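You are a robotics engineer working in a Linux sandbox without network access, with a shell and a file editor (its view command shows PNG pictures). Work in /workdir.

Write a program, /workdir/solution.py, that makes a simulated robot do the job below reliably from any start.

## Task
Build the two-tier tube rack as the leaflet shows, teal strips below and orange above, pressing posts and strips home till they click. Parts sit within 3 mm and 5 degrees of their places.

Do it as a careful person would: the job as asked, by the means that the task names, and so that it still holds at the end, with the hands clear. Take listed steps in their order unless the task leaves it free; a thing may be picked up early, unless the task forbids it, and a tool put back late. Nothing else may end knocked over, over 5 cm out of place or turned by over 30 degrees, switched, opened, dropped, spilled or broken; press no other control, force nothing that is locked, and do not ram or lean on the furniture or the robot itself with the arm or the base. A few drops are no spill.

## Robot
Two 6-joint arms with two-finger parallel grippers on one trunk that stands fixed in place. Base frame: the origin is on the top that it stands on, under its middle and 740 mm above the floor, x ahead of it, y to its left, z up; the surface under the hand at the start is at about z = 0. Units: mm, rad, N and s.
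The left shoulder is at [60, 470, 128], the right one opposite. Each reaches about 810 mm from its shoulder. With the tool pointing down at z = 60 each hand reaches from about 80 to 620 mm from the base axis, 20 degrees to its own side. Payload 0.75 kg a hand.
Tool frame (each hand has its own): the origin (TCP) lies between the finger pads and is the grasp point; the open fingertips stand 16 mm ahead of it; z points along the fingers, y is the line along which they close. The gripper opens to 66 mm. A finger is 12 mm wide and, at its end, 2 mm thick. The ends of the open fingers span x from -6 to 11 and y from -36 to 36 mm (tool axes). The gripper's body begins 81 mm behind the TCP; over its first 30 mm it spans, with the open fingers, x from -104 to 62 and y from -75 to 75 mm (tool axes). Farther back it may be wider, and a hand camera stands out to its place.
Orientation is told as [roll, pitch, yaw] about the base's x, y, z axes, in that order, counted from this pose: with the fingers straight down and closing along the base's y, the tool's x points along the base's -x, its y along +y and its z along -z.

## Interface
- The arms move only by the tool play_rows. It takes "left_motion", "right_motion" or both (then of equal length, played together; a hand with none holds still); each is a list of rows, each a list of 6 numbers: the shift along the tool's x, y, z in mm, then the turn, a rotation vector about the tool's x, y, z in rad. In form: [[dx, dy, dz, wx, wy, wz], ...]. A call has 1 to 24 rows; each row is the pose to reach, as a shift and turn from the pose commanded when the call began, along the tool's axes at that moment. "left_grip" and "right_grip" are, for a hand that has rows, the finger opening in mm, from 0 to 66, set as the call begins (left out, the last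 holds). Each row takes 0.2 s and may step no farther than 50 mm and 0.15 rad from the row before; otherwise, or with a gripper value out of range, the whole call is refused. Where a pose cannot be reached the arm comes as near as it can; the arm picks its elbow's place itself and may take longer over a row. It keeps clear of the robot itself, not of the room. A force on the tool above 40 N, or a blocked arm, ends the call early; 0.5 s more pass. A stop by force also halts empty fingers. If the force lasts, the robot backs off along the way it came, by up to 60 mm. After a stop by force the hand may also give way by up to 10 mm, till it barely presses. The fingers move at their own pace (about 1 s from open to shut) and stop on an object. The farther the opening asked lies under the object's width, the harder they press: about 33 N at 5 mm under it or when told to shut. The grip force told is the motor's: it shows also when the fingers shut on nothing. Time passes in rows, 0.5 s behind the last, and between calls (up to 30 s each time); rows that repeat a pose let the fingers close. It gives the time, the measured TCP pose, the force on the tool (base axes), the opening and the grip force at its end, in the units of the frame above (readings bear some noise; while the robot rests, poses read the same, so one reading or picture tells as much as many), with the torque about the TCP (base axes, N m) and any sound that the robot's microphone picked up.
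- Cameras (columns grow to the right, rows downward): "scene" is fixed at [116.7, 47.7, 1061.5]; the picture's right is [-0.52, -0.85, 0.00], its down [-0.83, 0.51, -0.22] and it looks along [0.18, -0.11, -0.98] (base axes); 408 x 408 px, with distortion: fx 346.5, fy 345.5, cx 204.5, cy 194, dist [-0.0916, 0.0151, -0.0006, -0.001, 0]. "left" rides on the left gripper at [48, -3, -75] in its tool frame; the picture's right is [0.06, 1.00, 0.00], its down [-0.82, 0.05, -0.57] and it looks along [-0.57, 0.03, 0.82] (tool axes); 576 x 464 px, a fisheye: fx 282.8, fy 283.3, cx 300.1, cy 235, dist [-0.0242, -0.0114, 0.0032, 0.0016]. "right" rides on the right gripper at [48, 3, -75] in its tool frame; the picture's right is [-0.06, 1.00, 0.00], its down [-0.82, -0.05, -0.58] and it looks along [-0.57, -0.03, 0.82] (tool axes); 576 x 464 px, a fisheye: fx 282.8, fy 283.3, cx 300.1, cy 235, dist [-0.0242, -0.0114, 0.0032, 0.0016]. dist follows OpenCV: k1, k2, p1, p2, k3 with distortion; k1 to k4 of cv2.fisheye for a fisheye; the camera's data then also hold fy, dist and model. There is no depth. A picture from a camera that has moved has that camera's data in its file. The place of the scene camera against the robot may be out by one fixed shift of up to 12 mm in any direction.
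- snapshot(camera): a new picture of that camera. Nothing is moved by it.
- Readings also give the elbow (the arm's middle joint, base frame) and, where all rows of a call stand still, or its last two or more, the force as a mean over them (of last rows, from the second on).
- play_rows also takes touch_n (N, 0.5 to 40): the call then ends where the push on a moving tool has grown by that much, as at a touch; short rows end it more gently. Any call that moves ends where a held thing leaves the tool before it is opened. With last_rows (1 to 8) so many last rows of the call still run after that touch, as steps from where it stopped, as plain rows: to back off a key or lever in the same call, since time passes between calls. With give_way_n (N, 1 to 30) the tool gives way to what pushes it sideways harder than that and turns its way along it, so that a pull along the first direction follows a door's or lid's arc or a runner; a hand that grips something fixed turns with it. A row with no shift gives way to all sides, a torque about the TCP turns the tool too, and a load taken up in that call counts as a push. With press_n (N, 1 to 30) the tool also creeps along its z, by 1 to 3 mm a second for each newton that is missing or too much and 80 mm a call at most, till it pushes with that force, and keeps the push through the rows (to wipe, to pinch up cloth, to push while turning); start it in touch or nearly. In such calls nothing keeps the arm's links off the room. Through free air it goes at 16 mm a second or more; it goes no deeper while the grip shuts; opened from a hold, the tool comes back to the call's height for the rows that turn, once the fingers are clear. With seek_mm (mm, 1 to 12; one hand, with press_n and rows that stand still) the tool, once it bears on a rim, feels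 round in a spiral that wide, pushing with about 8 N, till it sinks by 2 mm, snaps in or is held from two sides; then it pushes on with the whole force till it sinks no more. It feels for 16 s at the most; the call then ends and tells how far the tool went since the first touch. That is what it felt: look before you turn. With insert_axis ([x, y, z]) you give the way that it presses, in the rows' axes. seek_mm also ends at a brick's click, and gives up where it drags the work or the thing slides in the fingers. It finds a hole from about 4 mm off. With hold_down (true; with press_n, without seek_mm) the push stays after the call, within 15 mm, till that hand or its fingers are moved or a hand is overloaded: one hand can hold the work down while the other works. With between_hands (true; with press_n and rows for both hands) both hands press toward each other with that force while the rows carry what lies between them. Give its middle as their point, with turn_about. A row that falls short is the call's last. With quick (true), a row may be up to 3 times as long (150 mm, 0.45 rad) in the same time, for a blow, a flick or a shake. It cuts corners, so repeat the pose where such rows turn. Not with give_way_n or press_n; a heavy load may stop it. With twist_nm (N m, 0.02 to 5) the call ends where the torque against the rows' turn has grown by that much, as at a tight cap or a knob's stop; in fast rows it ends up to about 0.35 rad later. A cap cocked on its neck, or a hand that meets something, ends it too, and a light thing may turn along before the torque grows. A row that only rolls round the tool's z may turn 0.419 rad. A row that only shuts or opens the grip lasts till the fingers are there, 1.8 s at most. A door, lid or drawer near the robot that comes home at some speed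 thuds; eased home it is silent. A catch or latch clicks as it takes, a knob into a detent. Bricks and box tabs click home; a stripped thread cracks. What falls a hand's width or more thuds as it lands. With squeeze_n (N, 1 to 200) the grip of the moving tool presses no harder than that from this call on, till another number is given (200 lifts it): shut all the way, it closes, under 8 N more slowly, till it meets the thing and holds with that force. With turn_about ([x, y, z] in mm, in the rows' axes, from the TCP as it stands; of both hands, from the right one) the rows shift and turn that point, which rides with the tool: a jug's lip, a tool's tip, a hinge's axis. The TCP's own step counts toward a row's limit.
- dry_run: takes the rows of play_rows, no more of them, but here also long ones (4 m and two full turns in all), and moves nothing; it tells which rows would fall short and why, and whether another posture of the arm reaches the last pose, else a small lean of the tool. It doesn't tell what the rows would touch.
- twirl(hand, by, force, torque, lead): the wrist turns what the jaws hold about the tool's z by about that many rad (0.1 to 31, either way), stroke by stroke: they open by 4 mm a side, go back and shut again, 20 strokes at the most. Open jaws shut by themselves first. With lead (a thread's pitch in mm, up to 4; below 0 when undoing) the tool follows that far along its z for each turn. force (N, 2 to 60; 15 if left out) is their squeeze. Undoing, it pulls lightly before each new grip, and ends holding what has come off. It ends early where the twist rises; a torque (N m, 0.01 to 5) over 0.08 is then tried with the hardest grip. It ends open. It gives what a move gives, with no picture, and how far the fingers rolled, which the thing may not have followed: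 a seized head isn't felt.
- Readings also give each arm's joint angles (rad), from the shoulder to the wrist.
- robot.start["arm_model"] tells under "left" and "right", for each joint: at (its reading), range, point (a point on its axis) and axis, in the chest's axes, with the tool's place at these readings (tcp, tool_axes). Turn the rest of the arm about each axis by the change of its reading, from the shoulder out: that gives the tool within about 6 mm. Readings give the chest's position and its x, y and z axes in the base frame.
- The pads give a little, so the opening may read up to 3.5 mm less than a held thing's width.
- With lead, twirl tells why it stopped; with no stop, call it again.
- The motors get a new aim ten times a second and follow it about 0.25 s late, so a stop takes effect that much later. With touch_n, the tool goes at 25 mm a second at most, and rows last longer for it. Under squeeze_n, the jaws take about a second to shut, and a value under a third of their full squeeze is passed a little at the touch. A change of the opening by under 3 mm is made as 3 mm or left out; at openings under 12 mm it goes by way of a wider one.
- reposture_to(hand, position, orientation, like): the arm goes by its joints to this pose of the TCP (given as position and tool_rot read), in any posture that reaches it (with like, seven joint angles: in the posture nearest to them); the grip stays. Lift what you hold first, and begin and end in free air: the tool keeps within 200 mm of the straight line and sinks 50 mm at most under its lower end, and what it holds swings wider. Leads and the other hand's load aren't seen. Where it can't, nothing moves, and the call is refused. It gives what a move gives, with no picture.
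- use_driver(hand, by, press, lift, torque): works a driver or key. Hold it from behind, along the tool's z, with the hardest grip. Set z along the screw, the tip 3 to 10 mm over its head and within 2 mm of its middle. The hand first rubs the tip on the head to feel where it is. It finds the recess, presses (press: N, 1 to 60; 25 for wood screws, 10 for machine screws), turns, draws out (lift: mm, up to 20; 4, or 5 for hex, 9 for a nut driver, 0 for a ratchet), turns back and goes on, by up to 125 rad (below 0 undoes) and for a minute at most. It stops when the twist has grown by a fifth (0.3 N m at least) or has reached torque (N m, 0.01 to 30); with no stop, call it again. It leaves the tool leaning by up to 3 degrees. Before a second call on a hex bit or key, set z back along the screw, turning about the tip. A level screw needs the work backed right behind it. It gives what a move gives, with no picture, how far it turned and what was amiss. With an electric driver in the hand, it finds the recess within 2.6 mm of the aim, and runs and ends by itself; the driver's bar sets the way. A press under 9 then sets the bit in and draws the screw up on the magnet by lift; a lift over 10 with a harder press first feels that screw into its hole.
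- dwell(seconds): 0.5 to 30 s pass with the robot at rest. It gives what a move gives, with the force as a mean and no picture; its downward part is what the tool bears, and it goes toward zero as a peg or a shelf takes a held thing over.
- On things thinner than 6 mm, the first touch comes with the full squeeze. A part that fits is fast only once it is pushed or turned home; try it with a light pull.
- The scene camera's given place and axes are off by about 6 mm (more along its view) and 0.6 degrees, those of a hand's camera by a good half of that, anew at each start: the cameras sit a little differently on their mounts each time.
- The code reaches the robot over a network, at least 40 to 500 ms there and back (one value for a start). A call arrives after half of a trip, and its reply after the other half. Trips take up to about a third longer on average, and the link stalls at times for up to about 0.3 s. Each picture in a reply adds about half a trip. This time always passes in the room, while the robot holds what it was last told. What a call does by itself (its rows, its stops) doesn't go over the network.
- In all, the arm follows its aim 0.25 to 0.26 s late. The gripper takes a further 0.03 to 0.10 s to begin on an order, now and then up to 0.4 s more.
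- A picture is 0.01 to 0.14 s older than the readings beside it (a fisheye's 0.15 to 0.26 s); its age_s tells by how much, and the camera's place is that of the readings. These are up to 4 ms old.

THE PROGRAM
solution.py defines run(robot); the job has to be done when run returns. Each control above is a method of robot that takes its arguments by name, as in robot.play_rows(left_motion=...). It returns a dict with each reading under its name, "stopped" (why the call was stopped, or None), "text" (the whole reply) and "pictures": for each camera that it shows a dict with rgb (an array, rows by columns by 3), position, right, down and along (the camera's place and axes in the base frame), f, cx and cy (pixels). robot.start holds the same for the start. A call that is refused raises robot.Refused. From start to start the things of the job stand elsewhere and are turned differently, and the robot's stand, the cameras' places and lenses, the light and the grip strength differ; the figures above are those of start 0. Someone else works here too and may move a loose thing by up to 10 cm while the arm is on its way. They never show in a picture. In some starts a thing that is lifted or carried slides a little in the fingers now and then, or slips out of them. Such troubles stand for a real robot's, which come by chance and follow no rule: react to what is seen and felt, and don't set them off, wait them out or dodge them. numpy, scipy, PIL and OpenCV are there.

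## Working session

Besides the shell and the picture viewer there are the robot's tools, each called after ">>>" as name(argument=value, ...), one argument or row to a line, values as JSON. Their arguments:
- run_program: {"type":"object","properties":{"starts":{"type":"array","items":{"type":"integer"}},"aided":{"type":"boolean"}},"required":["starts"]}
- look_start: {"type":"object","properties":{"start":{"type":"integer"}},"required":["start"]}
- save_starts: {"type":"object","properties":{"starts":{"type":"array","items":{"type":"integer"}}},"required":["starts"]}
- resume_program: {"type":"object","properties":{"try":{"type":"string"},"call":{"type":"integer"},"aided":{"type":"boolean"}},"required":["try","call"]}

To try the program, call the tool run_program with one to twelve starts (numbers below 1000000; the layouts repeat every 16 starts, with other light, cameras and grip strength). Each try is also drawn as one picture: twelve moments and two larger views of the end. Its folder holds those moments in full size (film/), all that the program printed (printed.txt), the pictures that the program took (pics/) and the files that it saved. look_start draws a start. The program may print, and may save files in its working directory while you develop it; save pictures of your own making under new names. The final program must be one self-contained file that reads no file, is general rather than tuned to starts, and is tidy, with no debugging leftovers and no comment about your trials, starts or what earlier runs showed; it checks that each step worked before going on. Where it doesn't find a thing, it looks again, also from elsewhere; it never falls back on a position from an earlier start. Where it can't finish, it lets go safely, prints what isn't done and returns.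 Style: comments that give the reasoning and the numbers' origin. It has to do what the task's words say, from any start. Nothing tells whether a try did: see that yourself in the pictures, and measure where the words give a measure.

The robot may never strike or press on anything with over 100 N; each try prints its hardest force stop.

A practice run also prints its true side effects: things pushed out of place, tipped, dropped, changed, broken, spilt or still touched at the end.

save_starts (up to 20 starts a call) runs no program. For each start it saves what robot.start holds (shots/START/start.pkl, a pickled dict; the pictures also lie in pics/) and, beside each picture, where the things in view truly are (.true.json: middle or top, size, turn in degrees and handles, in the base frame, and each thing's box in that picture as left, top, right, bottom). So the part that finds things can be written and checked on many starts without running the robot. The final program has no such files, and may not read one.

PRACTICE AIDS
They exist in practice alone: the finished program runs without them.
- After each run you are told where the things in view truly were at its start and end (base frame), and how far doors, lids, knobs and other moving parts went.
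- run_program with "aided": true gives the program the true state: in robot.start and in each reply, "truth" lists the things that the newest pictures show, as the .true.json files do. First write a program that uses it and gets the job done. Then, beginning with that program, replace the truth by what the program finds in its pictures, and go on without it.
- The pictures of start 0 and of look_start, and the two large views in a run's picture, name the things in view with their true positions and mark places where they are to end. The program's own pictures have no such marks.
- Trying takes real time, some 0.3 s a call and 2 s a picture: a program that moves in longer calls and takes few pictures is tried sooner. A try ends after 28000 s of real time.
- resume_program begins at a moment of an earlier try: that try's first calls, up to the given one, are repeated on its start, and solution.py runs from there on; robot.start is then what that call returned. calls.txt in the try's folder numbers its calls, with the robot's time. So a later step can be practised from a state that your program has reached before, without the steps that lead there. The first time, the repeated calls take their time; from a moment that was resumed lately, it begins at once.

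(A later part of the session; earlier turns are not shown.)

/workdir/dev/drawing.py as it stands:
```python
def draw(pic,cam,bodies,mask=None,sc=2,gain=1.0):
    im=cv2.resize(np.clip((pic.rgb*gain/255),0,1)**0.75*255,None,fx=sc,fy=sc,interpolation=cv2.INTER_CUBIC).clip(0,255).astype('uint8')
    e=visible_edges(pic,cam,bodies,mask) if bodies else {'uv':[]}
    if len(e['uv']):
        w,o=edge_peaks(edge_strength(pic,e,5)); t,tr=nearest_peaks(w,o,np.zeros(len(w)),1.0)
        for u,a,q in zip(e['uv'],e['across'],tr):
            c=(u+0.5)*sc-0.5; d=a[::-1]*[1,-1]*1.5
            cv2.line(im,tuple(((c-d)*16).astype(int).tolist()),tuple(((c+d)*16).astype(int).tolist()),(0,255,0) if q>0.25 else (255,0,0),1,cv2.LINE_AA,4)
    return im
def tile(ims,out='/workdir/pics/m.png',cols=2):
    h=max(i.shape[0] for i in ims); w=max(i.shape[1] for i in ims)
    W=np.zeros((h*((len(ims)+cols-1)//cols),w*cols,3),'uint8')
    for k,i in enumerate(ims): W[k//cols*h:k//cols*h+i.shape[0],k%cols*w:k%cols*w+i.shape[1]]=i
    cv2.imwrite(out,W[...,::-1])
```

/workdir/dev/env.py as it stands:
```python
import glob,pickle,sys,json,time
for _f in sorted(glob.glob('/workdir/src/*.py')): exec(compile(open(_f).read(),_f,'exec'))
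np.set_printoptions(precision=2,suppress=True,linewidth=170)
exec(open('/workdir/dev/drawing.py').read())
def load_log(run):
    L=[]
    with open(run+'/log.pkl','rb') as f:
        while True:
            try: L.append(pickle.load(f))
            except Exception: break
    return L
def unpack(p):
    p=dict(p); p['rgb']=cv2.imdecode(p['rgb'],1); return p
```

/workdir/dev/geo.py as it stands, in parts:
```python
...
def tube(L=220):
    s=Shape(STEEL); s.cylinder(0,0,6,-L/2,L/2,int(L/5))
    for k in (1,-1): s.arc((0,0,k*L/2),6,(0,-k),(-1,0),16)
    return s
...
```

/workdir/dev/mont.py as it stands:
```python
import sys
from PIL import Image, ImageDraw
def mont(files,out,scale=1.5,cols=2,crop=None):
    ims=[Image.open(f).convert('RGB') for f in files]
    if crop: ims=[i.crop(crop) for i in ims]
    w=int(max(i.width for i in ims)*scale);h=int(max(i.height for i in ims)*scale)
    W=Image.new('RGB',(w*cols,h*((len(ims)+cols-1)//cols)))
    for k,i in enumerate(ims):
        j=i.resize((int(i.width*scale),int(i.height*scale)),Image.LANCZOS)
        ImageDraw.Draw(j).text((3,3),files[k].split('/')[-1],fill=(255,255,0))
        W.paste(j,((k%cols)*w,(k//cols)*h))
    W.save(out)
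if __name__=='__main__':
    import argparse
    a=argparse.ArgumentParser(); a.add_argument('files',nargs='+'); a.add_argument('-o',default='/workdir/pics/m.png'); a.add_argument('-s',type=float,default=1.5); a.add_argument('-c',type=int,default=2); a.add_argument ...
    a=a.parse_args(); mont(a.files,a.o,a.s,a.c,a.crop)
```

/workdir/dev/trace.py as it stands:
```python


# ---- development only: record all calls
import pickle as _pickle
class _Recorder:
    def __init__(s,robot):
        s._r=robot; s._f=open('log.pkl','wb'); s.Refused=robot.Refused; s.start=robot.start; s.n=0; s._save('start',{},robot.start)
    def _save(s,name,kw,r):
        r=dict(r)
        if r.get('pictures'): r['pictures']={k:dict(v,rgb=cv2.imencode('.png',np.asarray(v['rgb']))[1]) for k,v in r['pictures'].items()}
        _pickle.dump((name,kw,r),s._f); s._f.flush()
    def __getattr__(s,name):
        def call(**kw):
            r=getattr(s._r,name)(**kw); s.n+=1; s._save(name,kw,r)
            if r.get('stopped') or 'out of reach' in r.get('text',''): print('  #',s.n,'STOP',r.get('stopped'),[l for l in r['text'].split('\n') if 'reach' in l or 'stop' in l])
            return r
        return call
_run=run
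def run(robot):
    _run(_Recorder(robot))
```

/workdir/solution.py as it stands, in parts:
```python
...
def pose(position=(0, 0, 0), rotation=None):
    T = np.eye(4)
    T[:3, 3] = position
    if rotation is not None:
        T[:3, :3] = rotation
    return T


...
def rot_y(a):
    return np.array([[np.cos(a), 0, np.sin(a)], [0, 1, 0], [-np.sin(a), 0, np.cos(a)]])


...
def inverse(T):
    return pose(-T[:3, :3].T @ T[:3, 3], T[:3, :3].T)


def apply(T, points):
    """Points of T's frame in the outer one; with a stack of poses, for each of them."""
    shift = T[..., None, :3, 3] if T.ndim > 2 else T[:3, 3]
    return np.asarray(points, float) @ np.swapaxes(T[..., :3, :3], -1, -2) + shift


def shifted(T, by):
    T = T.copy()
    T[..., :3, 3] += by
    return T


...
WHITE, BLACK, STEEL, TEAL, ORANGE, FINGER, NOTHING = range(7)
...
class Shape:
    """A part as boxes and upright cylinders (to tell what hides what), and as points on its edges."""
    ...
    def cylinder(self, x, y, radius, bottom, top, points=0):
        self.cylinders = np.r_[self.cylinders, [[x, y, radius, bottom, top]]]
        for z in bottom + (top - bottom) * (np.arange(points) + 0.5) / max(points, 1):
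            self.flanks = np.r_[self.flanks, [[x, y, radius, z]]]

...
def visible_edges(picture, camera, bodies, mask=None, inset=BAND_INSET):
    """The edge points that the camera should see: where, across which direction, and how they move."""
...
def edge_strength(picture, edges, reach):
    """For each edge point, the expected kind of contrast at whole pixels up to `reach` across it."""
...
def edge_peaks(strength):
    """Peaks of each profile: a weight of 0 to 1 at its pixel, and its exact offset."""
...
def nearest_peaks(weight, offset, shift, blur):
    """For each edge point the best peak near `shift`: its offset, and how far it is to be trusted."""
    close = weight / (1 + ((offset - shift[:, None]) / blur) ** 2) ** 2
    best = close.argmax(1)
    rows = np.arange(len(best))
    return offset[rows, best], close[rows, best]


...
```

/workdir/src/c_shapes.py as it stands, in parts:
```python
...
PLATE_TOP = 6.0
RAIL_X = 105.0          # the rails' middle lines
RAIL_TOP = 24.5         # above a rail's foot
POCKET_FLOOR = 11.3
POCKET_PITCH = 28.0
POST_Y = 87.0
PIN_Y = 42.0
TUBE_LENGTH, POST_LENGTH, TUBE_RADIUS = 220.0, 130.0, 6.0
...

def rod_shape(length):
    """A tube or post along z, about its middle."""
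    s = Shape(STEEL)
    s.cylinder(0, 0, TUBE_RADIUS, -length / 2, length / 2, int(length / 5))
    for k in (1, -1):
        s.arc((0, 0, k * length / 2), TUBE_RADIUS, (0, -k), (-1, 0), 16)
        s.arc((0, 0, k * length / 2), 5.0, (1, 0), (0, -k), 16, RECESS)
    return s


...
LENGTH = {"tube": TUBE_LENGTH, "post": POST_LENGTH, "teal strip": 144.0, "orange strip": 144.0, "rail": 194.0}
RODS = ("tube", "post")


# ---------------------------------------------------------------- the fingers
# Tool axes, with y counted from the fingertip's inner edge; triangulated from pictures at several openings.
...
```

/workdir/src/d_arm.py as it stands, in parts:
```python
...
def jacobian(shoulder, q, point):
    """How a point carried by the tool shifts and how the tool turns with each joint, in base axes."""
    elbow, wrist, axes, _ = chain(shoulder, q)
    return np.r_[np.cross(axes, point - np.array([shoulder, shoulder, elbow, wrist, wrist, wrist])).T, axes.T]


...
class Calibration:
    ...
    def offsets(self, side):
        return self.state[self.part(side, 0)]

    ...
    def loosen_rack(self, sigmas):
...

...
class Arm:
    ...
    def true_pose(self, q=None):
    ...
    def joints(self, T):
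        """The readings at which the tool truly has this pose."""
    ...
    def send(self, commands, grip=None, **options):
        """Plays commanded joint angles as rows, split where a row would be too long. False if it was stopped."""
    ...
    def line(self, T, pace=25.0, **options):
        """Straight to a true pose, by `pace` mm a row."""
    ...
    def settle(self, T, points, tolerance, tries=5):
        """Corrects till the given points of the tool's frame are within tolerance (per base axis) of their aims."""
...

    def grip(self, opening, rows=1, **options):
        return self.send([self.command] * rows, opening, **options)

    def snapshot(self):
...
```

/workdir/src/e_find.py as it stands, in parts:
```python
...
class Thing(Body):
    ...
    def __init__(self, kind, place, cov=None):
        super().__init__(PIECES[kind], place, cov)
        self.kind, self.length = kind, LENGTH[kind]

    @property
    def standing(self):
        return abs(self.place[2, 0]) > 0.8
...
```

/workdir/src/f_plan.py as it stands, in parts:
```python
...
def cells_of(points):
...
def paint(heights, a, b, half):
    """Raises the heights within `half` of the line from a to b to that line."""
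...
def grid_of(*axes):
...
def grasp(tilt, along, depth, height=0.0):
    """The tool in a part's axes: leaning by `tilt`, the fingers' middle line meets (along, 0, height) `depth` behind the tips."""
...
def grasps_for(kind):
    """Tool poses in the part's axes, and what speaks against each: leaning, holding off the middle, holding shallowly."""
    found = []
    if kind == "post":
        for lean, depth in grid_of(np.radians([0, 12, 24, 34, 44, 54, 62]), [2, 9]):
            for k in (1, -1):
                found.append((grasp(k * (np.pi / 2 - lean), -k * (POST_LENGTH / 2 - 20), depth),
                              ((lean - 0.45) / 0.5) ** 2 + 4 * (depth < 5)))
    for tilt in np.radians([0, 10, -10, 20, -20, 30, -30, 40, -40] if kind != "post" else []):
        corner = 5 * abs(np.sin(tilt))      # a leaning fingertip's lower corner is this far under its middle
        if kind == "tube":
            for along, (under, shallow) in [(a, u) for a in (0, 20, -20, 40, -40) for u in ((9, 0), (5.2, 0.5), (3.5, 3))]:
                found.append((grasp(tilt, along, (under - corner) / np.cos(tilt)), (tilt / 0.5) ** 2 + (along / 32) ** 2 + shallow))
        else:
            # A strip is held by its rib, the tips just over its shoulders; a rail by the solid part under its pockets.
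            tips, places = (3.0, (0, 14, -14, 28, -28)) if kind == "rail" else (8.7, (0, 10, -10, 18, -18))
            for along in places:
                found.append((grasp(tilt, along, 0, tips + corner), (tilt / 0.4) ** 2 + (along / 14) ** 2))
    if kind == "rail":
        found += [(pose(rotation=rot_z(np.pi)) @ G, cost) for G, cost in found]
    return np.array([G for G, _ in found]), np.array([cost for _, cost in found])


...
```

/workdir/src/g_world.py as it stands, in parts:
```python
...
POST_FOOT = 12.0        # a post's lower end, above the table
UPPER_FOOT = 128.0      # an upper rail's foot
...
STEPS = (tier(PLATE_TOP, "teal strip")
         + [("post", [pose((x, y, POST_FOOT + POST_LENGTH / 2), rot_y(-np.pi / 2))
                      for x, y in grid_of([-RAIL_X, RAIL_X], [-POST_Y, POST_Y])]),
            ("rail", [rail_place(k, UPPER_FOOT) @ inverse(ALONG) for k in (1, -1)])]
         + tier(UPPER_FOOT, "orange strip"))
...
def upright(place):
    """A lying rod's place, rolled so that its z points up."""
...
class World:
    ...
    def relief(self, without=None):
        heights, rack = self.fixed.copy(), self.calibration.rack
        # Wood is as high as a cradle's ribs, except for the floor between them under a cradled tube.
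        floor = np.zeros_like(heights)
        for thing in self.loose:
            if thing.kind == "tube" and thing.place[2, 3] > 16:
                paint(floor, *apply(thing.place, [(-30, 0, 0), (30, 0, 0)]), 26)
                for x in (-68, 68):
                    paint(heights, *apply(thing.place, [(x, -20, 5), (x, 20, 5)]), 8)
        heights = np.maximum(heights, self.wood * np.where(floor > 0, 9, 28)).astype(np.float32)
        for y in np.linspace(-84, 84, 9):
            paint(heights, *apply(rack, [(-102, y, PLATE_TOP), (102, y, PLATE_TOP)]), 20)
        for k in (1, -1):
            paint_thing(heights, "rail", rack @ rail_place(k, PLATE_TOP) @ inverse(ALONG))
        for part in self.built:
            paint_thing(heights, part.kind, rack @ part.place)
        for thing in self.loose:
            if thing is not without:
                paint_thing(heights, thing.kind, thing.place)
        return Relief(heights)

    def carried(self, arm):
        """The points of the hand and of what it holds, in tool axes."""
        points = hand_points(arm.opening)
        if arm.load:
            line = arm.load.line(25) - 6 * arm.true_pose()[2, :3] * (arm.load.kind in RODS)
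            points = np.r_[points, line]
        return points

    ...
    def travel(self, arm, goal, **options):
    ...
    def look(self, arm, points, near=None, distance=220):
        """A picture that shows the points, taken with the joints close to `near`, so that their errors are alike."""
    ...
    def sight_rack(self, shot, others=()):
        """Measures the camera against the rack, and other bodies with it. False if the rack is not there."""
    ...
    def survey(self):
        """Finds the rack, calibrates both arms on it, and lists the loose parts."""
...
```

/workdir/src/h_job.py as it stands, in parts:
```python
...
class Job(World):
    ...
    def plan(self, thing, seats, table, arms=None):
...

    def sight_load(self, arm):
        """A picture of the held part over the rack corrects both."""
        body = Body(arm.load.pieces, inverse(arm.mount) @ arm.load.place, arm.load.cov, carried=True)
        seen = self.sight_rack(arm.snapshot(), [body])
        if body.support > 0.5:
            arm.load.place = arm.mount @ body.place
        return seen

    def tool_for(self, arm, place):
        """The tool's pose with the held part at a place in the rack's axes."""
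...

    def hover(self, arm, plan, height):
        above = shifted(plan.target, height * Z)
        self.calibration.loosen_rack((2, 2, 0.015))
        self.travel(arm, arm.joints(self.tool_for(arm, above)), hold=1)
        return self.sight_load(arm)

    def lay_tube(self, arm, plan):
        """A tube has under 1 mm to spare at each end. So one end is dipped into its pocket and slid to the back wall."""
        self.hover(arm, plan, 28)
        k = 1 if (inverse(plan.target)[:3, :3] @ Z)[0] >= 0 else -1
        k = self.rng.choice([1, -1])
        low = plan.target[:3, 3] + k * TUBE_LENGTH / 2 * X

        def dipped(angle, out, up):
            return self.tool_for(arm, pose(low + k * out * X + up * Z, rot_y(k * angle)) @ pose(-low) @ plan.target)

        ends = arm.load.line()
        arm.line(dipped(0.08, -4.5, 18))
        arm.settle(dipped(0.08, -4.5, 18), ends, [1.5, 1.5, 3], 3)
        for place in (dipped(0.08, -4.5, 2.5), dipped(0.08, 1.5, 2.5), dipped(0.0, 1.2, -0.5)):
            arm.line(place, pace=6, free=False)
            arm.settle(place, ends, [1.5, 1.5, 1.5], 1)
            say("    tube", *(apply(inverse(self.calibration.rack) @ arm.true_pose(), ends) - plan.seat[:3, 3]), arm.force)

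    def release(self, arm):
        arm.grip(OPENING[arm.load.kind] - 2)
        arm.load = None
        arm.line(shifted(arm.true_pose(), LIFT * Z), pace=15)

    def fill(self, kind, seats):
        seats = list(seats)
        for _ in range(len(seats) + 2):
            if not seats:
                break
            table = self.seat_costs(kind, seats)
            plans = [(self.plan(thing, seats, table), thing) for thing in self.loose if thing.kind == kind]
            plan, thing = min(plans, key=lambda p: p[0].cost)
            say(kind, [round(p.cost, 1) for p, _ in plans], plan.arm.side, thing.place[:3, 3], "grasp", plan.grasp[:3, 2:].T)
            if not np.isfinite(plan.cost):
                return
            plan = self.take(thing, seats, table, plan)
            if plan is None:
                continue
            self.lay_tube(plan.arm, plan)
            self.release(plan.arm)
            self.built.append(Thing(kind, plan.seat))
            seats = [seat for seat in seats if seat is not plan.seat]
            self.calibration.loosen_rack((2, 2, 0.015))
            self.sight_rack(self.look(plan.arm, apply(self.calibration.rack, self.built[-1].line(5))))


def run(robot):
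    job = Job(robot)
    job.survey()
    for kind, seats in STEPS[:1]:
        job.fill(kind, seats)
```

```bash
cd /workdir; cat >> dev/trace.py <<'E'
_dbg=open('debug.txt','w',buffering=1)
def say(*words):
    with np.printoptions(precision=1, suppress=True, linewidth=250, legacy='1.25'):
        print(*words,file=_dbg)
E
python3 -c "import numpy; print(numpy.__version__)"; ls runs/010_start0/pics | grep png | sed -n 18,40p | tr '\n' ' '; head -c 3000 runs/010_start0/printed.txt
```

```text
2.3.5
043_right.png 045_right.png 048_right.png 050_right.png 053_right.png 057_left.png 059_left.png 073_left.png 086_left.png 090_right.png 092_right.png 106_right.png 118_right.png 121_right.png 123_right.png 133_right.png 145_right.png 148_left.png 151_left.png 158_left.png 174_left.png 178_right.png 180_right.png     rack 449 0.84 [ 2.   0.  -0.3] []
    rack 449 0.84 [0. 0. 0.] []
    rack 411 0.78 [-2.2 -0.8 -0.5] []
    rack 456 0.79 [0.5 0.2 1. ] []
    rack 421 0.78 [ 0.8 -0.2  0.7] []
    rack 417 0.82 [ 1.  -0.1  0.3] []
    rack 184 0.79 [ 0.2  0.7 -1.1] []
    rack 304 0.88 [ 0.5  0.7 -0.2] []
    rack 202 0.75 [ 0.3  0.1 -0.5] []
    rack 441 0.84 [ 8.2 -0.2 -0.1] []
    rack 421 0.78 [ 1.1 -1.8  0.1] []
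    rack 368 0.8 [ 0.3 -0.3 -0.1] []
    rack 440 0.7 [-0.2 -0.   0.9] []
    rack 399 0.74 [ 0.4 -0.3 -0.7] []
    rack 258 0.83 [ 0.9 -0.4 -1.6] []
    rack 295 0.82 [ 0.1 -0.1  0.1] []
    rack 238 0.62 [-0.2 -0.3 -0.1] []
    rack 210 0.7 [-0.2  0.8  0.8] []
    rack 0 0.0 [0. 0. 0.] []
    rack 203 0.93 [-0.3  0.7  0.4] []
  candidate tube 0.98 0.9 [ 325. -261.   21.]
  candidate tube 0.97 0.86 [ 294. -260.   22.]
  candidate tube 0.97 0.85 [ 159. -215.    7.]
  candidate tube 0.97 0.89 [ 263. -260.   22.]
  candidate tube 0.97 0.86 [ 596. -348.    7.]
  candidate tube 0.96 0.78 [583. 323.  20.]
  candidate tube 0.95 0.87 [379. 255.  18.]
  candidate tube 0.95 0.84 [347. 255.  22.]
  candidate tube 0.94 0.87 [316. 254.  22.]
  candidate teal strip 0.92 0.88 [155.   6.  -1.]
  candidate teal strip 0.9 0.8 [ 376. -499.   -0.]
  candidate tube 0.85 0.87 [165. 139.   7.]
  candidate orange strip 0.8 0.91 [ 645. -302.    0.]
  candidate post 0.77 0.39 [ 267. -413.   70.]
  candidate post 0.77 0.5 [ 313. -411.   71.]
  candidate rail 0.77 0.82 [436. 226.   0.]
  candidate tube 0.76 0.37 [512. -13.   8.]
  candidate tube 0.76 0.58 [294. -12.   6.]
  candidate post 0.76 0.48 [ 357. -413.   71.]
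  candidate rail 0.74 0.72 [ 440. -257.    0.]
  candidate rail 0.68 0.27 [180. 121.  -0.]
  candidate post 0.62 0.16 [ 242. -255.   71.]
  candidate post 0.6 0.17 [ 242. -273.   72.]
  candidate post 0.57 0.26 [296.   7.  69.]
  candidate tube 0.57 0.37 [312.  -9.  17.]
  candidate post 0.56 0.38 [ 405. -411.   71.]
  candidate post 0.56 0.14 [ 224. -274.   70.]
  candidate post 0.55 0.26 [297.  26.  67.]
  candidate post 0.55 0.28 [298. -51.  73.]
  candidate post 0.54 0.17 [303. -64.  70.]
  candidate post 0.54 0.28 [293. -32.  70.]
  candidate tube 0.53 0.44 [ 533. -579.   10.]
  candidate tube 0.51 0.47 [ 565. -579.   10.]
  candidate post 0.5 0.18 [ 310. -332.   67.]
  candidate post 0.5 0.21 [337. 176.  71.]
  candidate post 0.5 0.25 [338. 193.  73.]
  candidate post 0.47 0.22 [296. -89.  73.]
  candidate post 0.47 0.2 [ 299. -280.   70.]
  candidate post 0.47 0.2 [ 330. -333.   69.]
  candidate post 0.46 0.2 [ 269. -281.   71.]
  candidate tube 0.46 0.39 [501. -20.   9.]
  candidate post 0.46 0.22 [ 320. -193.   71.]
  candidate post 0.46 0.16 [340. 281.  71.]
  candidate post 0.45 0.14 [  24. -383.   69.]
  candidate post 0.45 0.27 [590. 521.  70.]
  candidate rail 0.37 0.34 [ 175. -202.   -1.]
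tube [np.float64(1.2), np.float64(1.0), np.float64(1.3), np.float64(0.5), np.float64(0.5), np.float64(1.2), np.float64(1.7), np.float64(0.7), np.float64(0.0)
```

```bash
cd /workdir; python3 dev/mont.py runs/010_start0/pics/{057_left,059_left,073_left,106_right}.png -s 1.15 -c 2; sed -n 55,90p runs/010_start0/calls.txt | cut -c1-110
```

```text
55 103.9 s play_rows
56 104.7 s play_rows
57 106.1 s play_rows
58 110.3 s play_rows
59 110.4 s snapshot
60 111.5 s play_rows
61 112.3 s play_rows
62 113.5 s play_rows
63 114.2 s play_rows
64 115.2 s play_rows
65 116.0 s play_rows
66 117.6 s play_rows
67 118.3 s play_rows
68 119.7 s play_rows
69 121.1 s play_rows
70 122.4 s play_rows
71 122.5 s snapshot
72 126.6 s play_rows
73 130.1 s play_rows
74 130.2 s snapshot
75 131.5 s play_rows
76 131.6 s snapshot
77 132.8 s play_rows
78 133.6 s play_rows
79 134.4 s play_rows
80 135.4 s play_rows
81 136.2 s play_rows
82 137.0 s play_rows
83 137.8 s play_rows
84 138.8 s play_rows
85 139.5 s play_rows
86 140.9 s play_rows
87 145.8 s play_rows
88 145.8 s snapshot
89 146.9 s play_rows
90 147.7 s play_rows
```

View /workdir/pics/m.png

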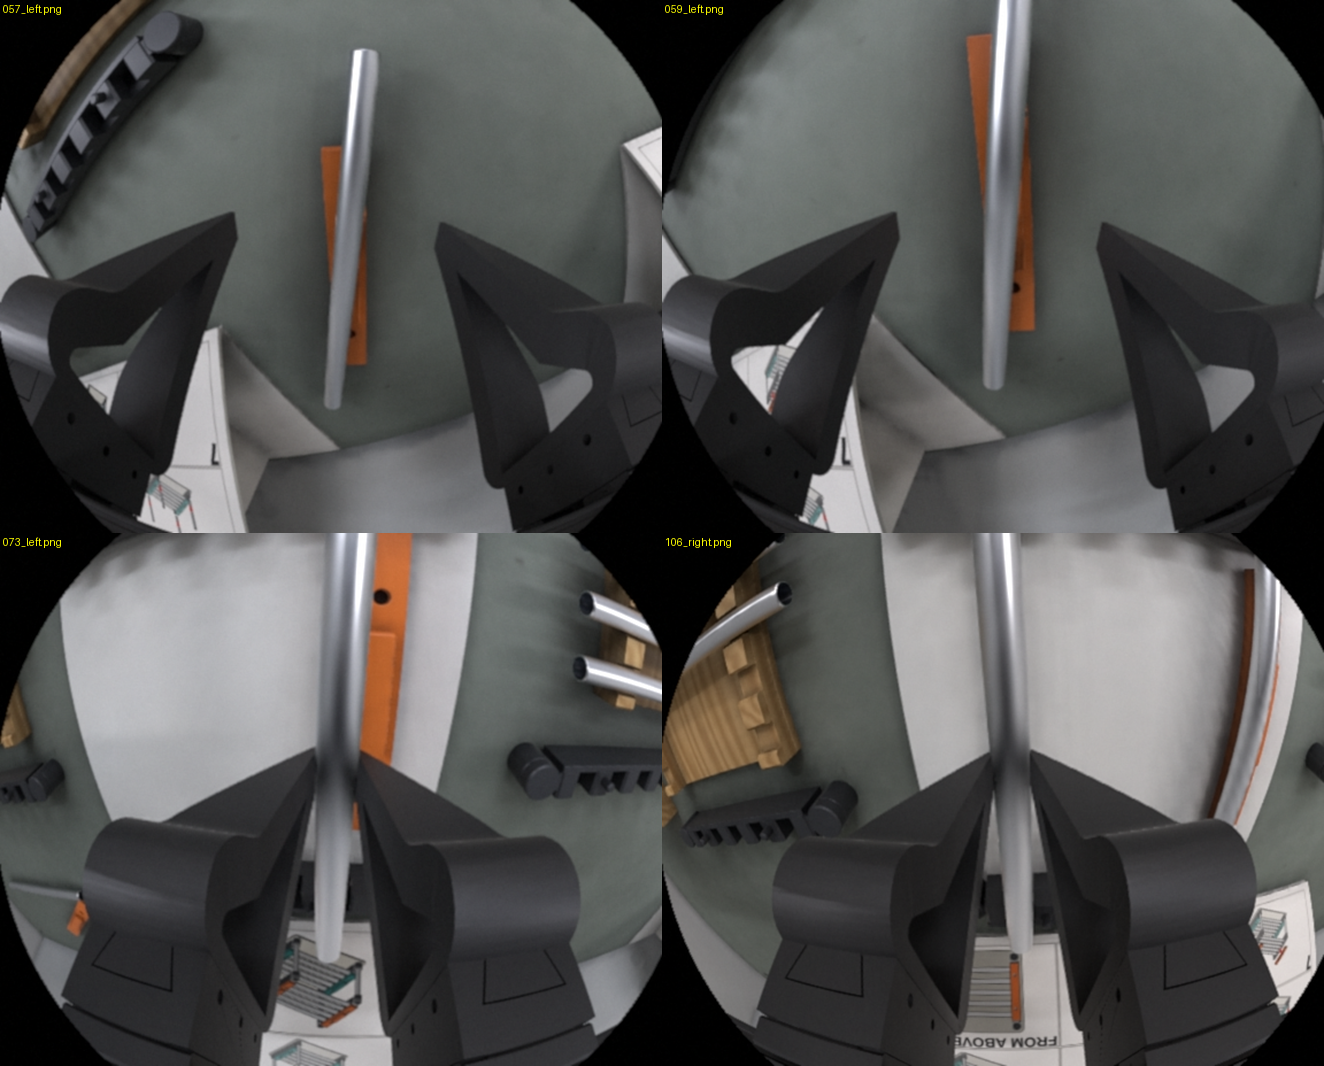

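```bash
cd /workdir; python3 - <<'E'
s=open('src/d_arm.py').read()
s=s.replace('''    def grip(self, opening''','''    def press(self, point, forces):
        """Pushes straight down at a point (base axes) with each force in turn, a row for each.

        The joints are springs: each is commanded past its reading by its share of the load, so the hand stays put.
        """
        give = jacobian(self.shoulder, self.q + self.calibration.offsets(self.side), point)[:3].T @ -Z / self.STIFFNESS
        rest = self.q - self.play[:, 0]
        return self.send([rest + give * force for force in forces])

    def grip(self, opening''')
open('src/d_arm.py','w').write(s)

s=open('src/c_shapes.py').read()
s=s.replace("POCKET_FLOOR = 11.3","POCKET_FLOOR = 11.6")
s=s.replace('''def rod_shape(length):
    """A tube or post along z, about its middle."""
    s = Shape(STEEL)
    s.cylinder(0, 0, TUBE_RADIUS, -length / 2, length / 2, int(length / 5))''','''def rod_shape(length, flanks=True):
    """A tube or post along z, about its middle."""
    s = Shape(STEEL)
    s.cylinder(0, 0, TUBE_RADIUS, -length / 2, length / 2, int(length / 5) * flanks)''')
s=s.replace('''RODS = ("tube", "post")
''','''RODS = ("tube", "post")
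# Seen from above, a standing post mirrors the ground around it all the way up; only its top shows well.
STANDING_POST = [(rod_shape(POST_LENGTH, flanks=False), pose(rotation=rot_y(np.pi / 2)))]
''')
open('src/c_shapes.py','w').write(s)

s=open('src/e_find.py').read()
s=s.replace('''        self.kind, self.length = kind, LENGTH[kind]
''','''        self.kind, self.length = kind, LENGTH[kind]
        if kind == "post" and self.standing:
            self.pieces = STANDING_POST
''')
open('src/e_find.py','w').write(s)

s=open('src/f_plan.py').read()
s=s.replace("for u in ((9, 0), (5.2, 0.5), (3.5, 3))]","for u in ((9, 0), (5.2, 0.5), (3.8, 2))]")
open('src/f_plan.py','w').write(s)

s=open('src/g_world.py').read()
old=s[s.index("        # Wood is as high"):s.index("        heights = np.maximum(heights, self.wood")]
new='''        # Wood is as high as a cradle's ribs, except for the floor between them under a cradled tube. Any other
        # raised tube lies on something, perhaps unseen, that the fingers must not take along.
        floor = np.zeros_like(heights)
        for thing in self.loose:
            if self.cradled(thing):
                paint(floor, *apply(thing.place, [(-30, 0, 0), (30, 0, 0)]), 26)
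                for x in (-68, 68):
                    paint(heights, *apply(upright(thing.place), [(x, -20, 5), (x, 20, 5)]), 8)
            elif thing.kind == "tube" and thing.place[2, 3] > 12:
                paint(heights, *thing.line() - 4.5 * Z, 12)
'''
s=s.replace(old,new)
s=s.replace('''    def carried(self, arm):''','''    def cradled(self, thing):
        """Whether it is a tube at a cradle's height (22 mm), level, with wood beside it."""
        beside = cells_of(apply(upright(thing.place), grid_of([-40, 0, 40], np.arange(-120, 121, 15), [0])))
        return (thing.kind == "tube" and thing.place[2, 3] > 16 and abs(thing.place[2, 0]) < 0.04
                and self.wood[tuple(beside.T)].sum() > 5)

    def carried(self, arm):''')
open('src/g_world.py','w').write(s)

s=open('src/h_job.py').read()
old=s[s.index("    def hover("):s.index("    def lay_tube")]
new='''    def hover(self, arm, plan, height):
        """A wide look at the rack, for it may have been moved, and then a close one from over the seat."""
        above = shifted(plan.target, height * Z)
        self.calibration.loosen_rack((2, 2, 0.015))
        top = max(plan.seat[2, 3] * (arm.load.kind != "post"), 30)
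        marks = apply(self.calibration.rack, grid_of([-RAIL_X, RAIL_X], np.linspace(-POST_Y, POST_Y, 5), [top]))
        self.sight_load(arm, self.look(arm, marks, arm.joints(self.tool_for(arm, above)), 200))
        self.travel(arm, arm.joints(self.tool_for(arm, above)), hold=1)
        return self.sight_load(arm, arm.snapshot())

    def push_on(self, arm, plan):
        kind = arm.load.kind
        entry = {"post": PLATE_TOP + 20 - POST_FOOT, "rail": POST_FOOT + POST_LENGTH - UPPER_FOOT}.get(kind, 9.5)
        self.hover(arm, plan, entry + 10)
        if kind == "post":
            keys = [(-POST_LENGTH / 2 * np.sign(plan.target[2, 0]), 0, 0)]
        else:
            keys = np.outer([1, -1], X * (POST_Y if kind == "rail" else PIN_Y))

        def report(word):
            say("    ", word, *(apply(inverse(self.calibration.rack) @ arm.true_pose() @ arm.load.place, keys)
                               - apply(plan.target, keys)), arm.force, arm.opening,
                [l for l in arm.reply["text"].split("\\n") if "sound" in l or "click" in l])

        for _ in range(2):
            tool = self.tool_for(arm, shifted(plan.target, (entry + 3) * Z))
            arm.line(tool, pace=8)
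            arm.settle(tool, apply(arm.load.place, keys), [0.7, 0.7, 2])
            report("over")
            if not _:
                self.sight_load(arm, arm.snapshot())
        arm.line(self.tool_for(arm, plan.target), pace=4, free=False)
        report("down")
        self.sight_load(arm, arm.snapshot())
        point = apply(self.calibration.rack @ plan.target, keys).mean(0)
        for force in (6, 12, 18, 24, 30):
            arm.press(point, [force - 3, force, force])
            report(f"press {force}")
        self.sight_load(arm, arm.snapshot())
        arm.press(point, [20, 10, 3])
        report("eased")

'''
s=s.replace(old,new)
s=s.replace('''    def sight_load(self, arm):''','''    def sight_load(self, arm, shot):''').replace("self.sight_rack(arm.snapshot(), [body])","self.sight_rack(shot, [body])")
s=s.replace("            self.lay_tube(plan.arm, plan)\n","            (self.lay_tube if kind == 'tube' else self.push_on)(plan.arm, plan)\n")
s=s.replace('''            plan, thing = min(plans, key=lambda p: p[0].cost)''','''            plan, thing = min(plans, key=lambda p: p[0].cost - 5 * (kind == "tube" and p[1].place[2, 3] > 9 and not self.cradled(p[1])))''')
s=s.replace('''def run(robot):
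    job = Job(robot)
    job.survey()
    for kind, seats in STEPS[:1]:
        job.fill(kind, seats)
''','''    def build(self, first=0):
        for number, (kind, seats) in list(enumerate(STEPS))[first:]:
            self.checkpoint(number)
            self.fill(kind, seats)

    def checkpoint(self, number):
        pass


def run(robot):
    job = Job(robot)
    job.survey()
    job.build()
''')
s=s.replace('plan.grasp[:3, 2:].T)','*plan.grasp[:3, 2:].T)')
open('src/h_job.py','w').write(s)
E
cat > dev/trace.py <<'E'


# ---- development only: record all calls, keep checkpoints, draw the fits
import pickle as _pickle, os as _os, time as _time
class _Recorder:
    def __init__(s,robot):
        s._r=robot; s._f=open('log.pkl','wb'); s.Refused=robot.Refused; s.start=robot.start; s.n=0; s._save('start',{},robot.start)
    def _save(s,name,kw,r):
        r=dict(r)
        if r.get('pictures'): r['pictures']={k:dict(v,rgb=cv2.imencode('.png',np.asarray(v['rgb']))[1]) for k,v in r['pictures'].items()}
        _pickle.dump((name,kw,r),s._f); s._f.flush()
    def __getattr__(s,name):
        def call(**kw):
            r=getattr(s._r,name)(**kw); s.n+=1; s._save(name,kw,r)
            if r.get('stopped') or 'out of reach' in r.get('text',''): say('  #STOP',r.get('stopped'),[l for l in r['text'].split('\n') if 'reach' in l or 'stop' in l])
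            return r
        return call
_dbg=open('debug.txt','w',buffering=1)
_rec=None
def say(*words):
    with np.printoptions(precision=1, suppress=True, linewidth=250, legacy='1.25'):
        print(_rec.n,*words,file=_dbg)
class _P(_pickle.Pickler):
    def persistent_id(s,o):
        if o is _rec: return 'robot'
        if isinstance(o,type) and globals().get(o.__name__) is o: return o.__name__
class _U(_pickle.Unpickler):
    def persistent_load(s,n): return _rec if n=='robot' else globals()[n]
def _checkpoint(job,number):
    say('checkpoint',number,'cpu',round(_time.process_time()))
    with open(f'state{number}.pkl','wb') as f: _P(f,2).dump((job,_rec.n))
    if number==_LAST: raise StopIteration
Job.checkpoint=_checkpoint
_align=align
def align(picture,camera,camera_cov,bodies,mask=None,searches=2):
    cam,cov=_align(picture,camera,camera_cov,bodies,mask,searches)
    if _rec.n>58 and searches==3:
        im=cv2.resize(np.clip(picture.rgb/255,0,1)**0.75*255,None,fx=1.5,fy=1.5,interpolation=cv2.INTER_CUBIC).clip(0,255).astype('uint8')
        e=visible_edges(picture,cam,bodies,mask)
        if len(e['uv']):
            w,o=edge_peaks(edge_strength(picture,e,5)); t,tr=nearest_peaks(w,o,np.zeros(len(w)),1.0)
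            for u,a,q in zip(e['uv'],e['across'],tr):
                c=(u+0.5)*1.5-0.5; d=a[::-1]*[1,-1]*1.5
                cv2.line(im,tuple(((c-d)*16).astype(int).tolist()),tuple(((c+d)*16).astype(int).tolist()),(0,255,0) if q>0.25 else (255,0,0),1,cv2.LINE_AA,4)
        cv2.imwrite(f'fit{_rec.n:04d}.jpg',im[...,::-1])
    return cam,cov
_run=run
def run(robot):
    global _rec
    cv2.setNumThreads(1)
    _rec=_Recorder(robot)
    try:
        if _RESUME and not robot.start.get('clock')==0:
            job,_rec.n=_U(open(f'/workdir/runs/{_RESUME[0]}/state{_RESUME[1]}.pkl','rb')).load()
            job.build(_RESUME[1])
        else: _run(_rec)
    except StopIteration: pass
    say('end cpu',round(_time.process_time()))
E
cat > dev/build.py <<'E'
import sys,glob,argparse
# python3 dev/build.py [--final] [--last STEP] [--resume RUN STEP] [extra files] -> solution.py
a=argparse.ArgumentParser(); a.add_argument('extra',nargs='*'); a.add_argument('--last',type=int,default=99); a.add_argument('--resume',nargs=2); a.add_argument('--final',action='store_true'); a=a.parse_args()
s=''.join(open(p).read() for p in sorted(glob.glob('/workdir/src/*.py'))+a.extra)
if not a.final:
    s+=open('/workdir/dev/trace.py').read()+f"_LAST={a.last}\n_RESUME={(a.resume[0],int(a.resume[1])) if a.resume else None}\n"
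open('/workdir/solution.py','w').write(s); compile(s,'solution.py','exec')
E
python3 dev/build.py --last 3
```

```text
(no output)
```

>>> run_program(
  starts=[0,1],
  aided=true,
)

```text
start 0: the program ran to its end; ended at 474 s after 372 calls; force stops 3, the hardest at 46 N; side effects: none; picture: runs/011_start0/film.png
truly, at the start (base frame, mm): white rack base middle [405.0, -16.0, 20.0], turned 175.0 degrees; long bright tube middle [161.0, 139.0, 6.0], turned -90.0 degrees; long bright tube middle [580.0, 317.0, 20.0], turned 147.0 degrees; long bright tube middle [313.0, 252.0, 22.0], turned -89.0 degrees; long bright tube middle [344.0, 252.0, 22.0], turned -89.0 degrees; long bright tube middle [375.0, 253.0, 22.0], turned -89.0 degrees; long bright tube middle [254.0, -261.0, 22.0], turned -92.0 degrees; long bright tube middle [285.0, -262.0, 22.0], turned -92.0 degrees; long bright tube middle [316.0, -263.0, 22.0], turned -92.0 degrees; long bright tube middle [585.0, -353.0, 6.0], turned -84.0 degrees; long bright tube middle [151.0, -215.0, 6.0], turned -97.0 degrees; black side rail middle [431.0, 222.0, 17.0], turned 3.0 degrees; black side rail middle [430.0, -260.0, 17.0], turned 0.0 degrees; short bright post middle [256.0, -415.0, 71.0], turned 91.0 degrees; short bright post middle [302.0, -415.0, 71.0], turned 91.0 degrees; short bright post middle [347.0, -414.0, 71.0], turned 91.0 degrees
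truly, at the end (base frame, mm): white rack base middle [406.0, -16.0, 20.0], turned 175.0 degrees; long bright tube middle [407.0, 12.0, 24.0], turned 175.0 degrees; long bright tube middle [411.0, 39.0, 24.0], turned 175.0 degrees; long bright tube middle [313.0, 252.0, 22.0], turned -89.0 degrees; long bright tube middle [344.0, 252.0, 22.0], turned -89.0 degrees; long bright tube middle [375.0, 253.0, 22.0], turned -89.0 degrees; long bright tube middle [404.0, -44.0, 24.0], turned 175.0 degrees; long bright tube middle [285.0, -262.0, 22.0], turned -92.0 degrees; long bright tube middle [316.0, -263.0, 22.0], turned -92.0 degrees; long bright tube middle [401.0, -72.0, 24.0], turned 175.0 degrees; long bright tube middle [407.0, -16.0, 24.0], turned 175.0 degrees; black side rail middle [431.0, 222.0, 17.0], turned 3.0 degrees; black side rail middle [430.0, -260.0, 17.0], turned 0.0 degrees; short bright post middle [122.0, -109.0, 6.0], turned 71.0 degrees; short bright post middle [295.0, -409.0, 71.0], turned 91.0 degrees; short bright post middle [414.0, -103.0, 12.0], turned -102.0 degrees

start 1: the program ran to its end; ended at 548 s after 415 calls; force stops 2, the hardest at 41 N; side effects: none; picture: runs/011_start1/film.png
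truly, at the start (base frame, mm): white rack base middle [401.0, 17.0, 20.0], turned -92.0 degrees; long bright tube middle [247.0, 319.0, 22.0], turned -90.0 degrees; long bright tube middle [278.0, 319.0, 22.0], turned -90.0 degrees; long bright tube middle [149.0, 206.0, 6.0], turned 113.0 degrees; long bright tube middle [340.0, 319.0, 22.0], turned -90.0 degrees; long bright tube middle [371.0, 319.0, 22.0], turned -90.0 degrees; long bright tube middle [157.0, -16.0, 6.0], turned -40.0 degrees; long bright tube middle [185.0, -384.0, 6.0], turned -84.0 degrees; long bright tube middle [259.0, -239.0, 6.0], turned 94.0 degrees; long bright tube middle [380.0, -278.0, 22.0], turned -85.0 degrees; long bright tube middle [411.0, -275.0, 22.0], turned -85.0 degrees; black side rail middle [430.0, 286.0, 17.0], turned 3.0 degrees; black side rail middle [610.0, -269.0, 17.0], turned -89.0 degrees; short bright post middle [299.0, -493.0, 71.0], turned 115.0 degrees; short bright post middle [341.0, -474.0, 71.0], turned 115.0 degrees; short bright post middle [382.0, -454.0, 71.0], turned 115.0 degrees
truly, at the end (base frame, mm): white rack base middle [389.0, 26.0, 20.0], turned -97.0 degrees; long bright tube middle [362.0, 29.0, 24.0], turned 83.0 degrees; long bright tube middle [279.0, 318.0, 22.0], turned -90.0 degrees; long bright tube middle [334.0, 32.0, 24.0], turned 83.0 degrees; long bright tube middle [341.0, 319.0, 22.0], turned -90.0 degrees; long bright tube middle [390.0, 25.0, 24.0], turned 83.0 degrees; long bright tube middle [417.0, 24.0, 29.0], turned 83.0 degrees; long bright tube middle [445.0, 18.0, 24.0], turned 83.0 degrees; long bright tube middle [259.0, -239.0, 6.0], turned 94.0 degrees; long bright tube middle [380.0, -278.0, 22.0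], turned -85.0 degrees; long bright tube middle [411.0, -275.0, 22.0], turned -85.0 degrees; black side rail middle [430.0, 286.0, 17.0], turned 3.0 degrees; black side rail middle [610.0, -269.0, 17.0], turned -89.0 degrees; short bright post middle [463.0, -89.0, 72.0], turned 0.0 degrees; short bright post middle [290.0, -68.0, 72.0], turned -107.0 degrees; short bright post middle [441.0, 47.0, 35.0], turned -34.0 degrees
```

```bash
cd /workdir; awk '/checkpoint 1/,/checkpoint 2/' runs/011_start0/debug.txt | cut -c1-200; python3 - <<'E'
exec(open('/workdir/dev/env.py').read())
import collections
for run in ('runs/011_start0','runs/011_start1'):
    L=load_log(run); print(run,[(i,r.get('sound')) for i,(n,kw,r) in enumerate(L) if r.get('sound')])
print([k for k in L[-3][2]])
for i,(n,kw,r) in enumerate(L):
    t=r.get('text','')
    if 'click' in t or 'thud' in t or 'heard' in t: print(i,[l for l in t.split('\n') if 'click' in l or 'thud' in l or 'heard' in l])
E
```

```text
189 checkpoint 1 cpu 29
189 teal strip [0.1, 3.8] left [154.2   5.7  -0.4] grasp [ 0.  0. -1.] [ 3.3  0.  24.7]
192     refit 114 0.91 [-0.5  1.   0.8] [153.7   6.7   0.4] [-0.2  0. ]
194     refit 111 0.99 [ 0.2 -0.5  0.2] [154.    6.1   0.5] [-0.2  0. ]
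199     at grasp [-0.3  1.4  0.1] [-2.1 10.6 -0.2]
201     closed 10.8 32.8 [ 0.1 -0.2  0.9]
204     rack 361 0.57 [-0.1 -0.2  1.5] [(82, 0.67, array([ 0.4,  0. ,  0.2, -0.4, -0.2,  0. ]))]
206     rack 61 0.52 [-0.1 -0.7 -0.6] [(81, 0.77, array([-0.4, -0.1,  0.7, -0.3,  0.4,  0.1]))]
212      over [ 0.8 -1.2 13.5] [ 0.6 -1.2 13.9] [ 3.7 -6.6 -2.9] 10.8 []
213     rack 59 0.71 [-0.9 -0.5 -0.2] [(81, 0.78, array([-0.3, -0.1,  0.5, -0.1,  0.1,  0.1]))]
219      over [-1.  -0.2 11.5] [-1.2 -0.2 11.5] [ 0.2  0.7 -5.7] 10.8 []
220      down [-0.4 -1.   9.9] [ 0.  -1.  10.3] [ 3.2 -6.3 12.1] 10.8 []
221     rack 56 0.77 [-1.1 -0.6 -0.2] [(82, 0.77, array([-0.1, -0.1,  0.4, -0.1, -0.3,  0.1]))]
222      press 6 [-0.5 -0.2  9.9] [-0.1 -0.2 10.2] [-1.6  4.9 -1.8] 10.8 []
223      press 12 [-0.7  1.3  6. ] [-0.4  1.3  5.9] [ 2.4 -5.4  4.5] 10.8 []
224      press 18 [-1.   1.2  2.9] [-0.8  1.2  2.7] [  5.5 -11.   14.3] 10.8 []
225      press 24 [-0.8  0.8  1.9] [-0.8  0.8  2. ] [ 4.6 -9.1 20.2] 10.8 []
226      press 30 [-0.3  0.9  1.9] [-0.4  0.9  2. ] [-4.3  5.9 20.5] 10.8 []
227     rack 59 0.66 [-0.7 -0.6  0. ] [(81, 0.72, array([ 0. , -0. ,  0.6,  0.2, -0.2,  0.1]))]
228      eased [-0.4  1.1  2.1] [-0.5  1.1  1.7] [-1.   3.6  2.6] 10.8 []
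232     rack 349 0.7 [ 0.1 -1.  -0.2] []
232 teal strip [9.8] right [ 375.5 -498.3   -0.4] grasp [-0.3  0.  -0.9] [26.6  0.  24.3]
235     refit 114 0.99 [ 0.5 -0.9  0.6] [ 376.  -499.2    0.2] [-0.6  0.2]
237     refit 114 0.99 [-0.3  0.3  0.1] [ 375.7 -498.9    0.3] [-0.4  0.3]
238   #STOP stopped in row 3 (right hand): the force on the tool passed its limit at 40 N (the readings are from after the stop); the commanded pose is now the measured one ['stops so far: 1, the hard
240   #STOP stopped in row 2 (right hand): the force on the tool passed its limit at 46 N (the readings are from after the stop); the commanded pose is now the measured one ['stops so far: 2, the hard
241   #STOP stopped in row 4 (right hand): the force on the tool passed its limit at 42 N (the readings are from after the stop); the commanded pose is now the measured one ['stops so far: 3, the hard
244     at grasp [-1.3 -0.   0.2] [ 2.  1. -3.]
246     closed 10.8 32.6 [-0.7 -1.   0.8]
250     rack 448 0.57 [ 0.2 -1.1  1.1] [(83, 0.76, array([-0.7, -0.1,  0.2,  0.9, -0.3, -0.1]))]
252     rack 207 0.64 [-0.6  0.5  1.2] [(83, 0.73, array([-0. ,  0.1,  0.1,  0.3,  0.2,  0. ]))]
258      over [ 0.9 -0.4 15.8] [ 0.9 -0.4 15.8] [-14.2 -11.2  -2.3] 10.8 []
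259     rack 180 0.55 [-0.2 -0.4 -1. ] [(83, 0.8, array([-0. ,  0.3, -0.1,  0.4, -0.1, -0.3]))]
265      over [ 0.   0.8 13.9] [ 0.2  0.8 14. ] [-0.1  1.  -2.3] 10.8 []
266      down [2.5 1.5 8.9] [2.3 1.5 9.6] [12.3 10.4  3.9] 10.8 []
267     rack 175 0.55 [0.3 0.1 0.1] [(83, 0.88, array([0. , 0. , 0.1, 0.5, 0.1, 0. ]))]
268      press 6 [ 6.1 -4.   9.9] [ 5.3 -4.   8.6] [6.2 4.6 8.5] 10.8 []
269      press 12 [ 7.6 -7.6 10.9] [ 5.1 -7.8  5.4] [ 7.9 10.6 13.8] 10.9 []
270      press 18 [  8.9 -11.3  12. ] [  4.6 -12.2   0.9] [ 1.3  7.5 16.3] 10.9 []
271      press 24 [  9.2 -15.5  13.8] [  3.1 -17.5  -3.6] [-6.7  1.3 18.7] 10.9 []
272      press 30 [  7.1 -21.5  15.8] [ -1.2 -25.5  -8.4] [-9.7 -2.3 23. ] 10.9 []
273     rack 63 0.59 [ 0.8  0.3 -0.5] [(70, 0.11, array([-0.1,  0.1,  0.4, -0.2,  0. , -0.1]))]
274      eased [  5.9 -23.   16.1] [ -2.8 -27.2  -8.9] [-7.4 -7.8 -1.7] 10.8 []
278     rack 375 0.36 [0.2 1.9 3.3] []
278 checkpoint 2 cpu 31
runs/011_start0 []
runs/011_start1 []
['stopped', 'text', 'clock', 'left_position', 'left_tool_rot', 'left_ft_force', 'left_torque', 'left_grip_width', 'left_grip_force', 'left_joint angles', 'left_elbow', 'right_position', 'right_tool_rot', 'right_ft_force', 'right_torque', 'right_grip_width', 'right_grip_force', 'right_joint angles', 'right_elbow', "right joints allow a turn about the tool's z of", 'chest position', 'chest axes', 'stops so far', 'truth', 'pictures']
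221 ['heard: snap']
```

```bash
cd /workdir; R=runs/011_start0; python3 dev/mont.py $R/fit0{204,213,227,232,237,267}.jpg -s 0.8 -c 2;  awk '/checkpoint 1/,/checkpoint 2/' runs/011_start1/debug.txt | cut -c1-160
```

```text
188 checkpoint 1 cpu 31
188 teal strip [0.2, 0.1] right [ 472.6 -225.    -0.1] grasp [ 0.  0. -1.] [ 3.3  0.  24.7]
191     refit 114 0.96 [1.3 0.2 0.4] [ 473.9 -224.8    0.4] [-0.6 -1.2]
193     refit 107 0.97 [ 0.   0.  -0.2] [ 473.9 -224.8    0.1] [-0.6 -1.3]
195     at grasp [ 1.  -0.7 -0.3] [2.4 2.8 3.3]
197     closed 11.0 32.1 [ 0.7 -1.  -0.9]
200     rack 300 0.63 [0.6 0.3 1.1] [(82, 0.72, array([ 0.3, -0. , -0.9,  0.1, -0.3, -0.5]))]
202     rack 67 0.45 [ 0.7  0.7 -0.4] [(81, 0.8, array([-0.6,  0. ,  0.7, -0.2,  0.1,  0. ]))]
208      over [-1.1  2.2 11.3] [-1.4  2.2 10.5] [1.9 0.8 2.8] 10.8 []
209     rack 60 0.6 [-0.3  0.7 -1.1] [(81, 0.78, array([-0.2,  0. ,  0.3, -0.2, -0. ,  0.1]))]
215      over [ 0.7 -0.  13.9] [ 0.9 -0.  13.8] [-2.1 -0.9 -4.8] 10.8 []
216      down [0.5 0.6 3.7] [0.5 0.6 3.6] [5.  5.9 9.3] 10.8 []
217     rack 61 0.54 [ 0.4 -0.   0. ] [(81, 0.72, array([ 0.1, -0. ,  0.1, -0.1,  0.1,  0.1]))]
218      press 6 [1.  0.6 3.8] [1.  0.6 3.7] [3.7 4.1 5.8] 10.8 []
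219      press 12 [1.  0.6 3.5] [0.7 0.6 3.2] [ 4.9  4.3 10. ] 10.8 []
220      press 18 [1.3 0.7 3.4] [1.  0.7 3.1] [ 6.2  7.2 16.4] 10.8 []
221      press 24 [1.  0.1 2.5] [0.6 0.1 2.4] [ 5.6  6.8 21.1] 10.8 []
222      press 30 [1.1 0.5 2.4] [0.6 0.5 2.1] [ 3.4  3.9 25. ] 10.8 []
223     rack 64 0.53 [ 0.7 -0.2  0.1] [(81, 0.67, array([ 0.2, -0. , -0. ,  0.1,  0.2,  0.2]))]
224      eased [0.9 0.4 2.6] [0.4 0.4 2.5] [6.3 6.  2. ] 11.0 []
228     rack 370 0.67 [ 0.4 -0.8  0. ] []
228 teal strip [0.2] left [485.1 240.3  -0.3] grasp [ 0.  0. -1.] [ 3.3  0.  24.7]
231     refit 114 1.0 [1.2 0.  0.3] [486.3 240.4   0. ] [ 0.3 -0.6]
234     refit 107 0.92 [-1.3  0.1 -0. ] [485.  240.5  -0. ] [-0.  -0.7]
236     at grasp [ 0.1  1.2 -0.1] [2.1 0.7 2.8]
238     closed 18.7 32.5 [-0.3  1.4 -1.4]
242     rack 396 0.7 [-0.5  0.2  1.7] [(97, 0.68, array([ 0.8,  0. , -0.3, -0.4,  0.1,  0.1]))]
244     rack 64 0.72 [ 0.6 -0.4  1. ] [(96, 0.76, array([-0.8,  0. ,  0.3, -0. , -0.2, -0.1]))]
249      over [ 0.3  0.1 12.1] [ 0.2  0.1 12.3] [-9.9  8.8 -1.3] 18.7 []
250     rack 47 0.74 [-0.2  0.2  0.1] [(97, 0.86, array([ 0.8, -0. ,  0.7, -0.1, -2.2,  0. ]))]
251      over [ 0.6 -0.4 12.9] [ 0.4 -0.4 12.6] [-8.9  8.1 -1.5] 18.7 []
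252      down [-0.7 -4.7  9.8] [-0.6 -4.7 11.4] [ 5.1 -3.7 15.2] 18.7 []
253     rack 46 0.7 [-0.3  0.3 -0.1] [(96, 0.66, array([ 0.6, -0. ,  1.4, -0.3, -2.6, -0. ]))]
254      press 6 [-1.2 -5.6 10. ] [-0.9 -5.5 11.9] [ 3.3 -4.6  4.2] 18.7 []
255      press 12 [-1.1 -5.5  9.7] [-0.8 -5.4 11.6] [ 3.8 -3.4  9.6] 18.7 []
256      press 18 [-0.9 -5.6  9.6] [-0.6 -5.6 11.7] [ 4.6 -5.  15.2] 18.7 []
257      press 24 [-0.9 -5.6  9.1] [-0.9 -5.6 11.4] [ 7.1 -7.1 20.4] 18.9 []
258      press 30 [-0.5 -5.4  6.8] [-0.4 -5.4  8.8] [ 1.8 -2.2 22.1] 18.9 []
259     rack 48 0.69 [ 0.2  0.5 -0.2] [(95, 0.56, array([ 0.1,  0.1,  1.7, -0.3, -1. ,  0.3]))]
260      eased [-0.5 -4.6  6.8] [-0.6 -4.5  8.7] [-3.   1.9 -0.7] 18.9 []
264     rack 490 0.62 [ 0.5 -0.6 -0.3] []
264 checkpoint 2 cpu 32
```

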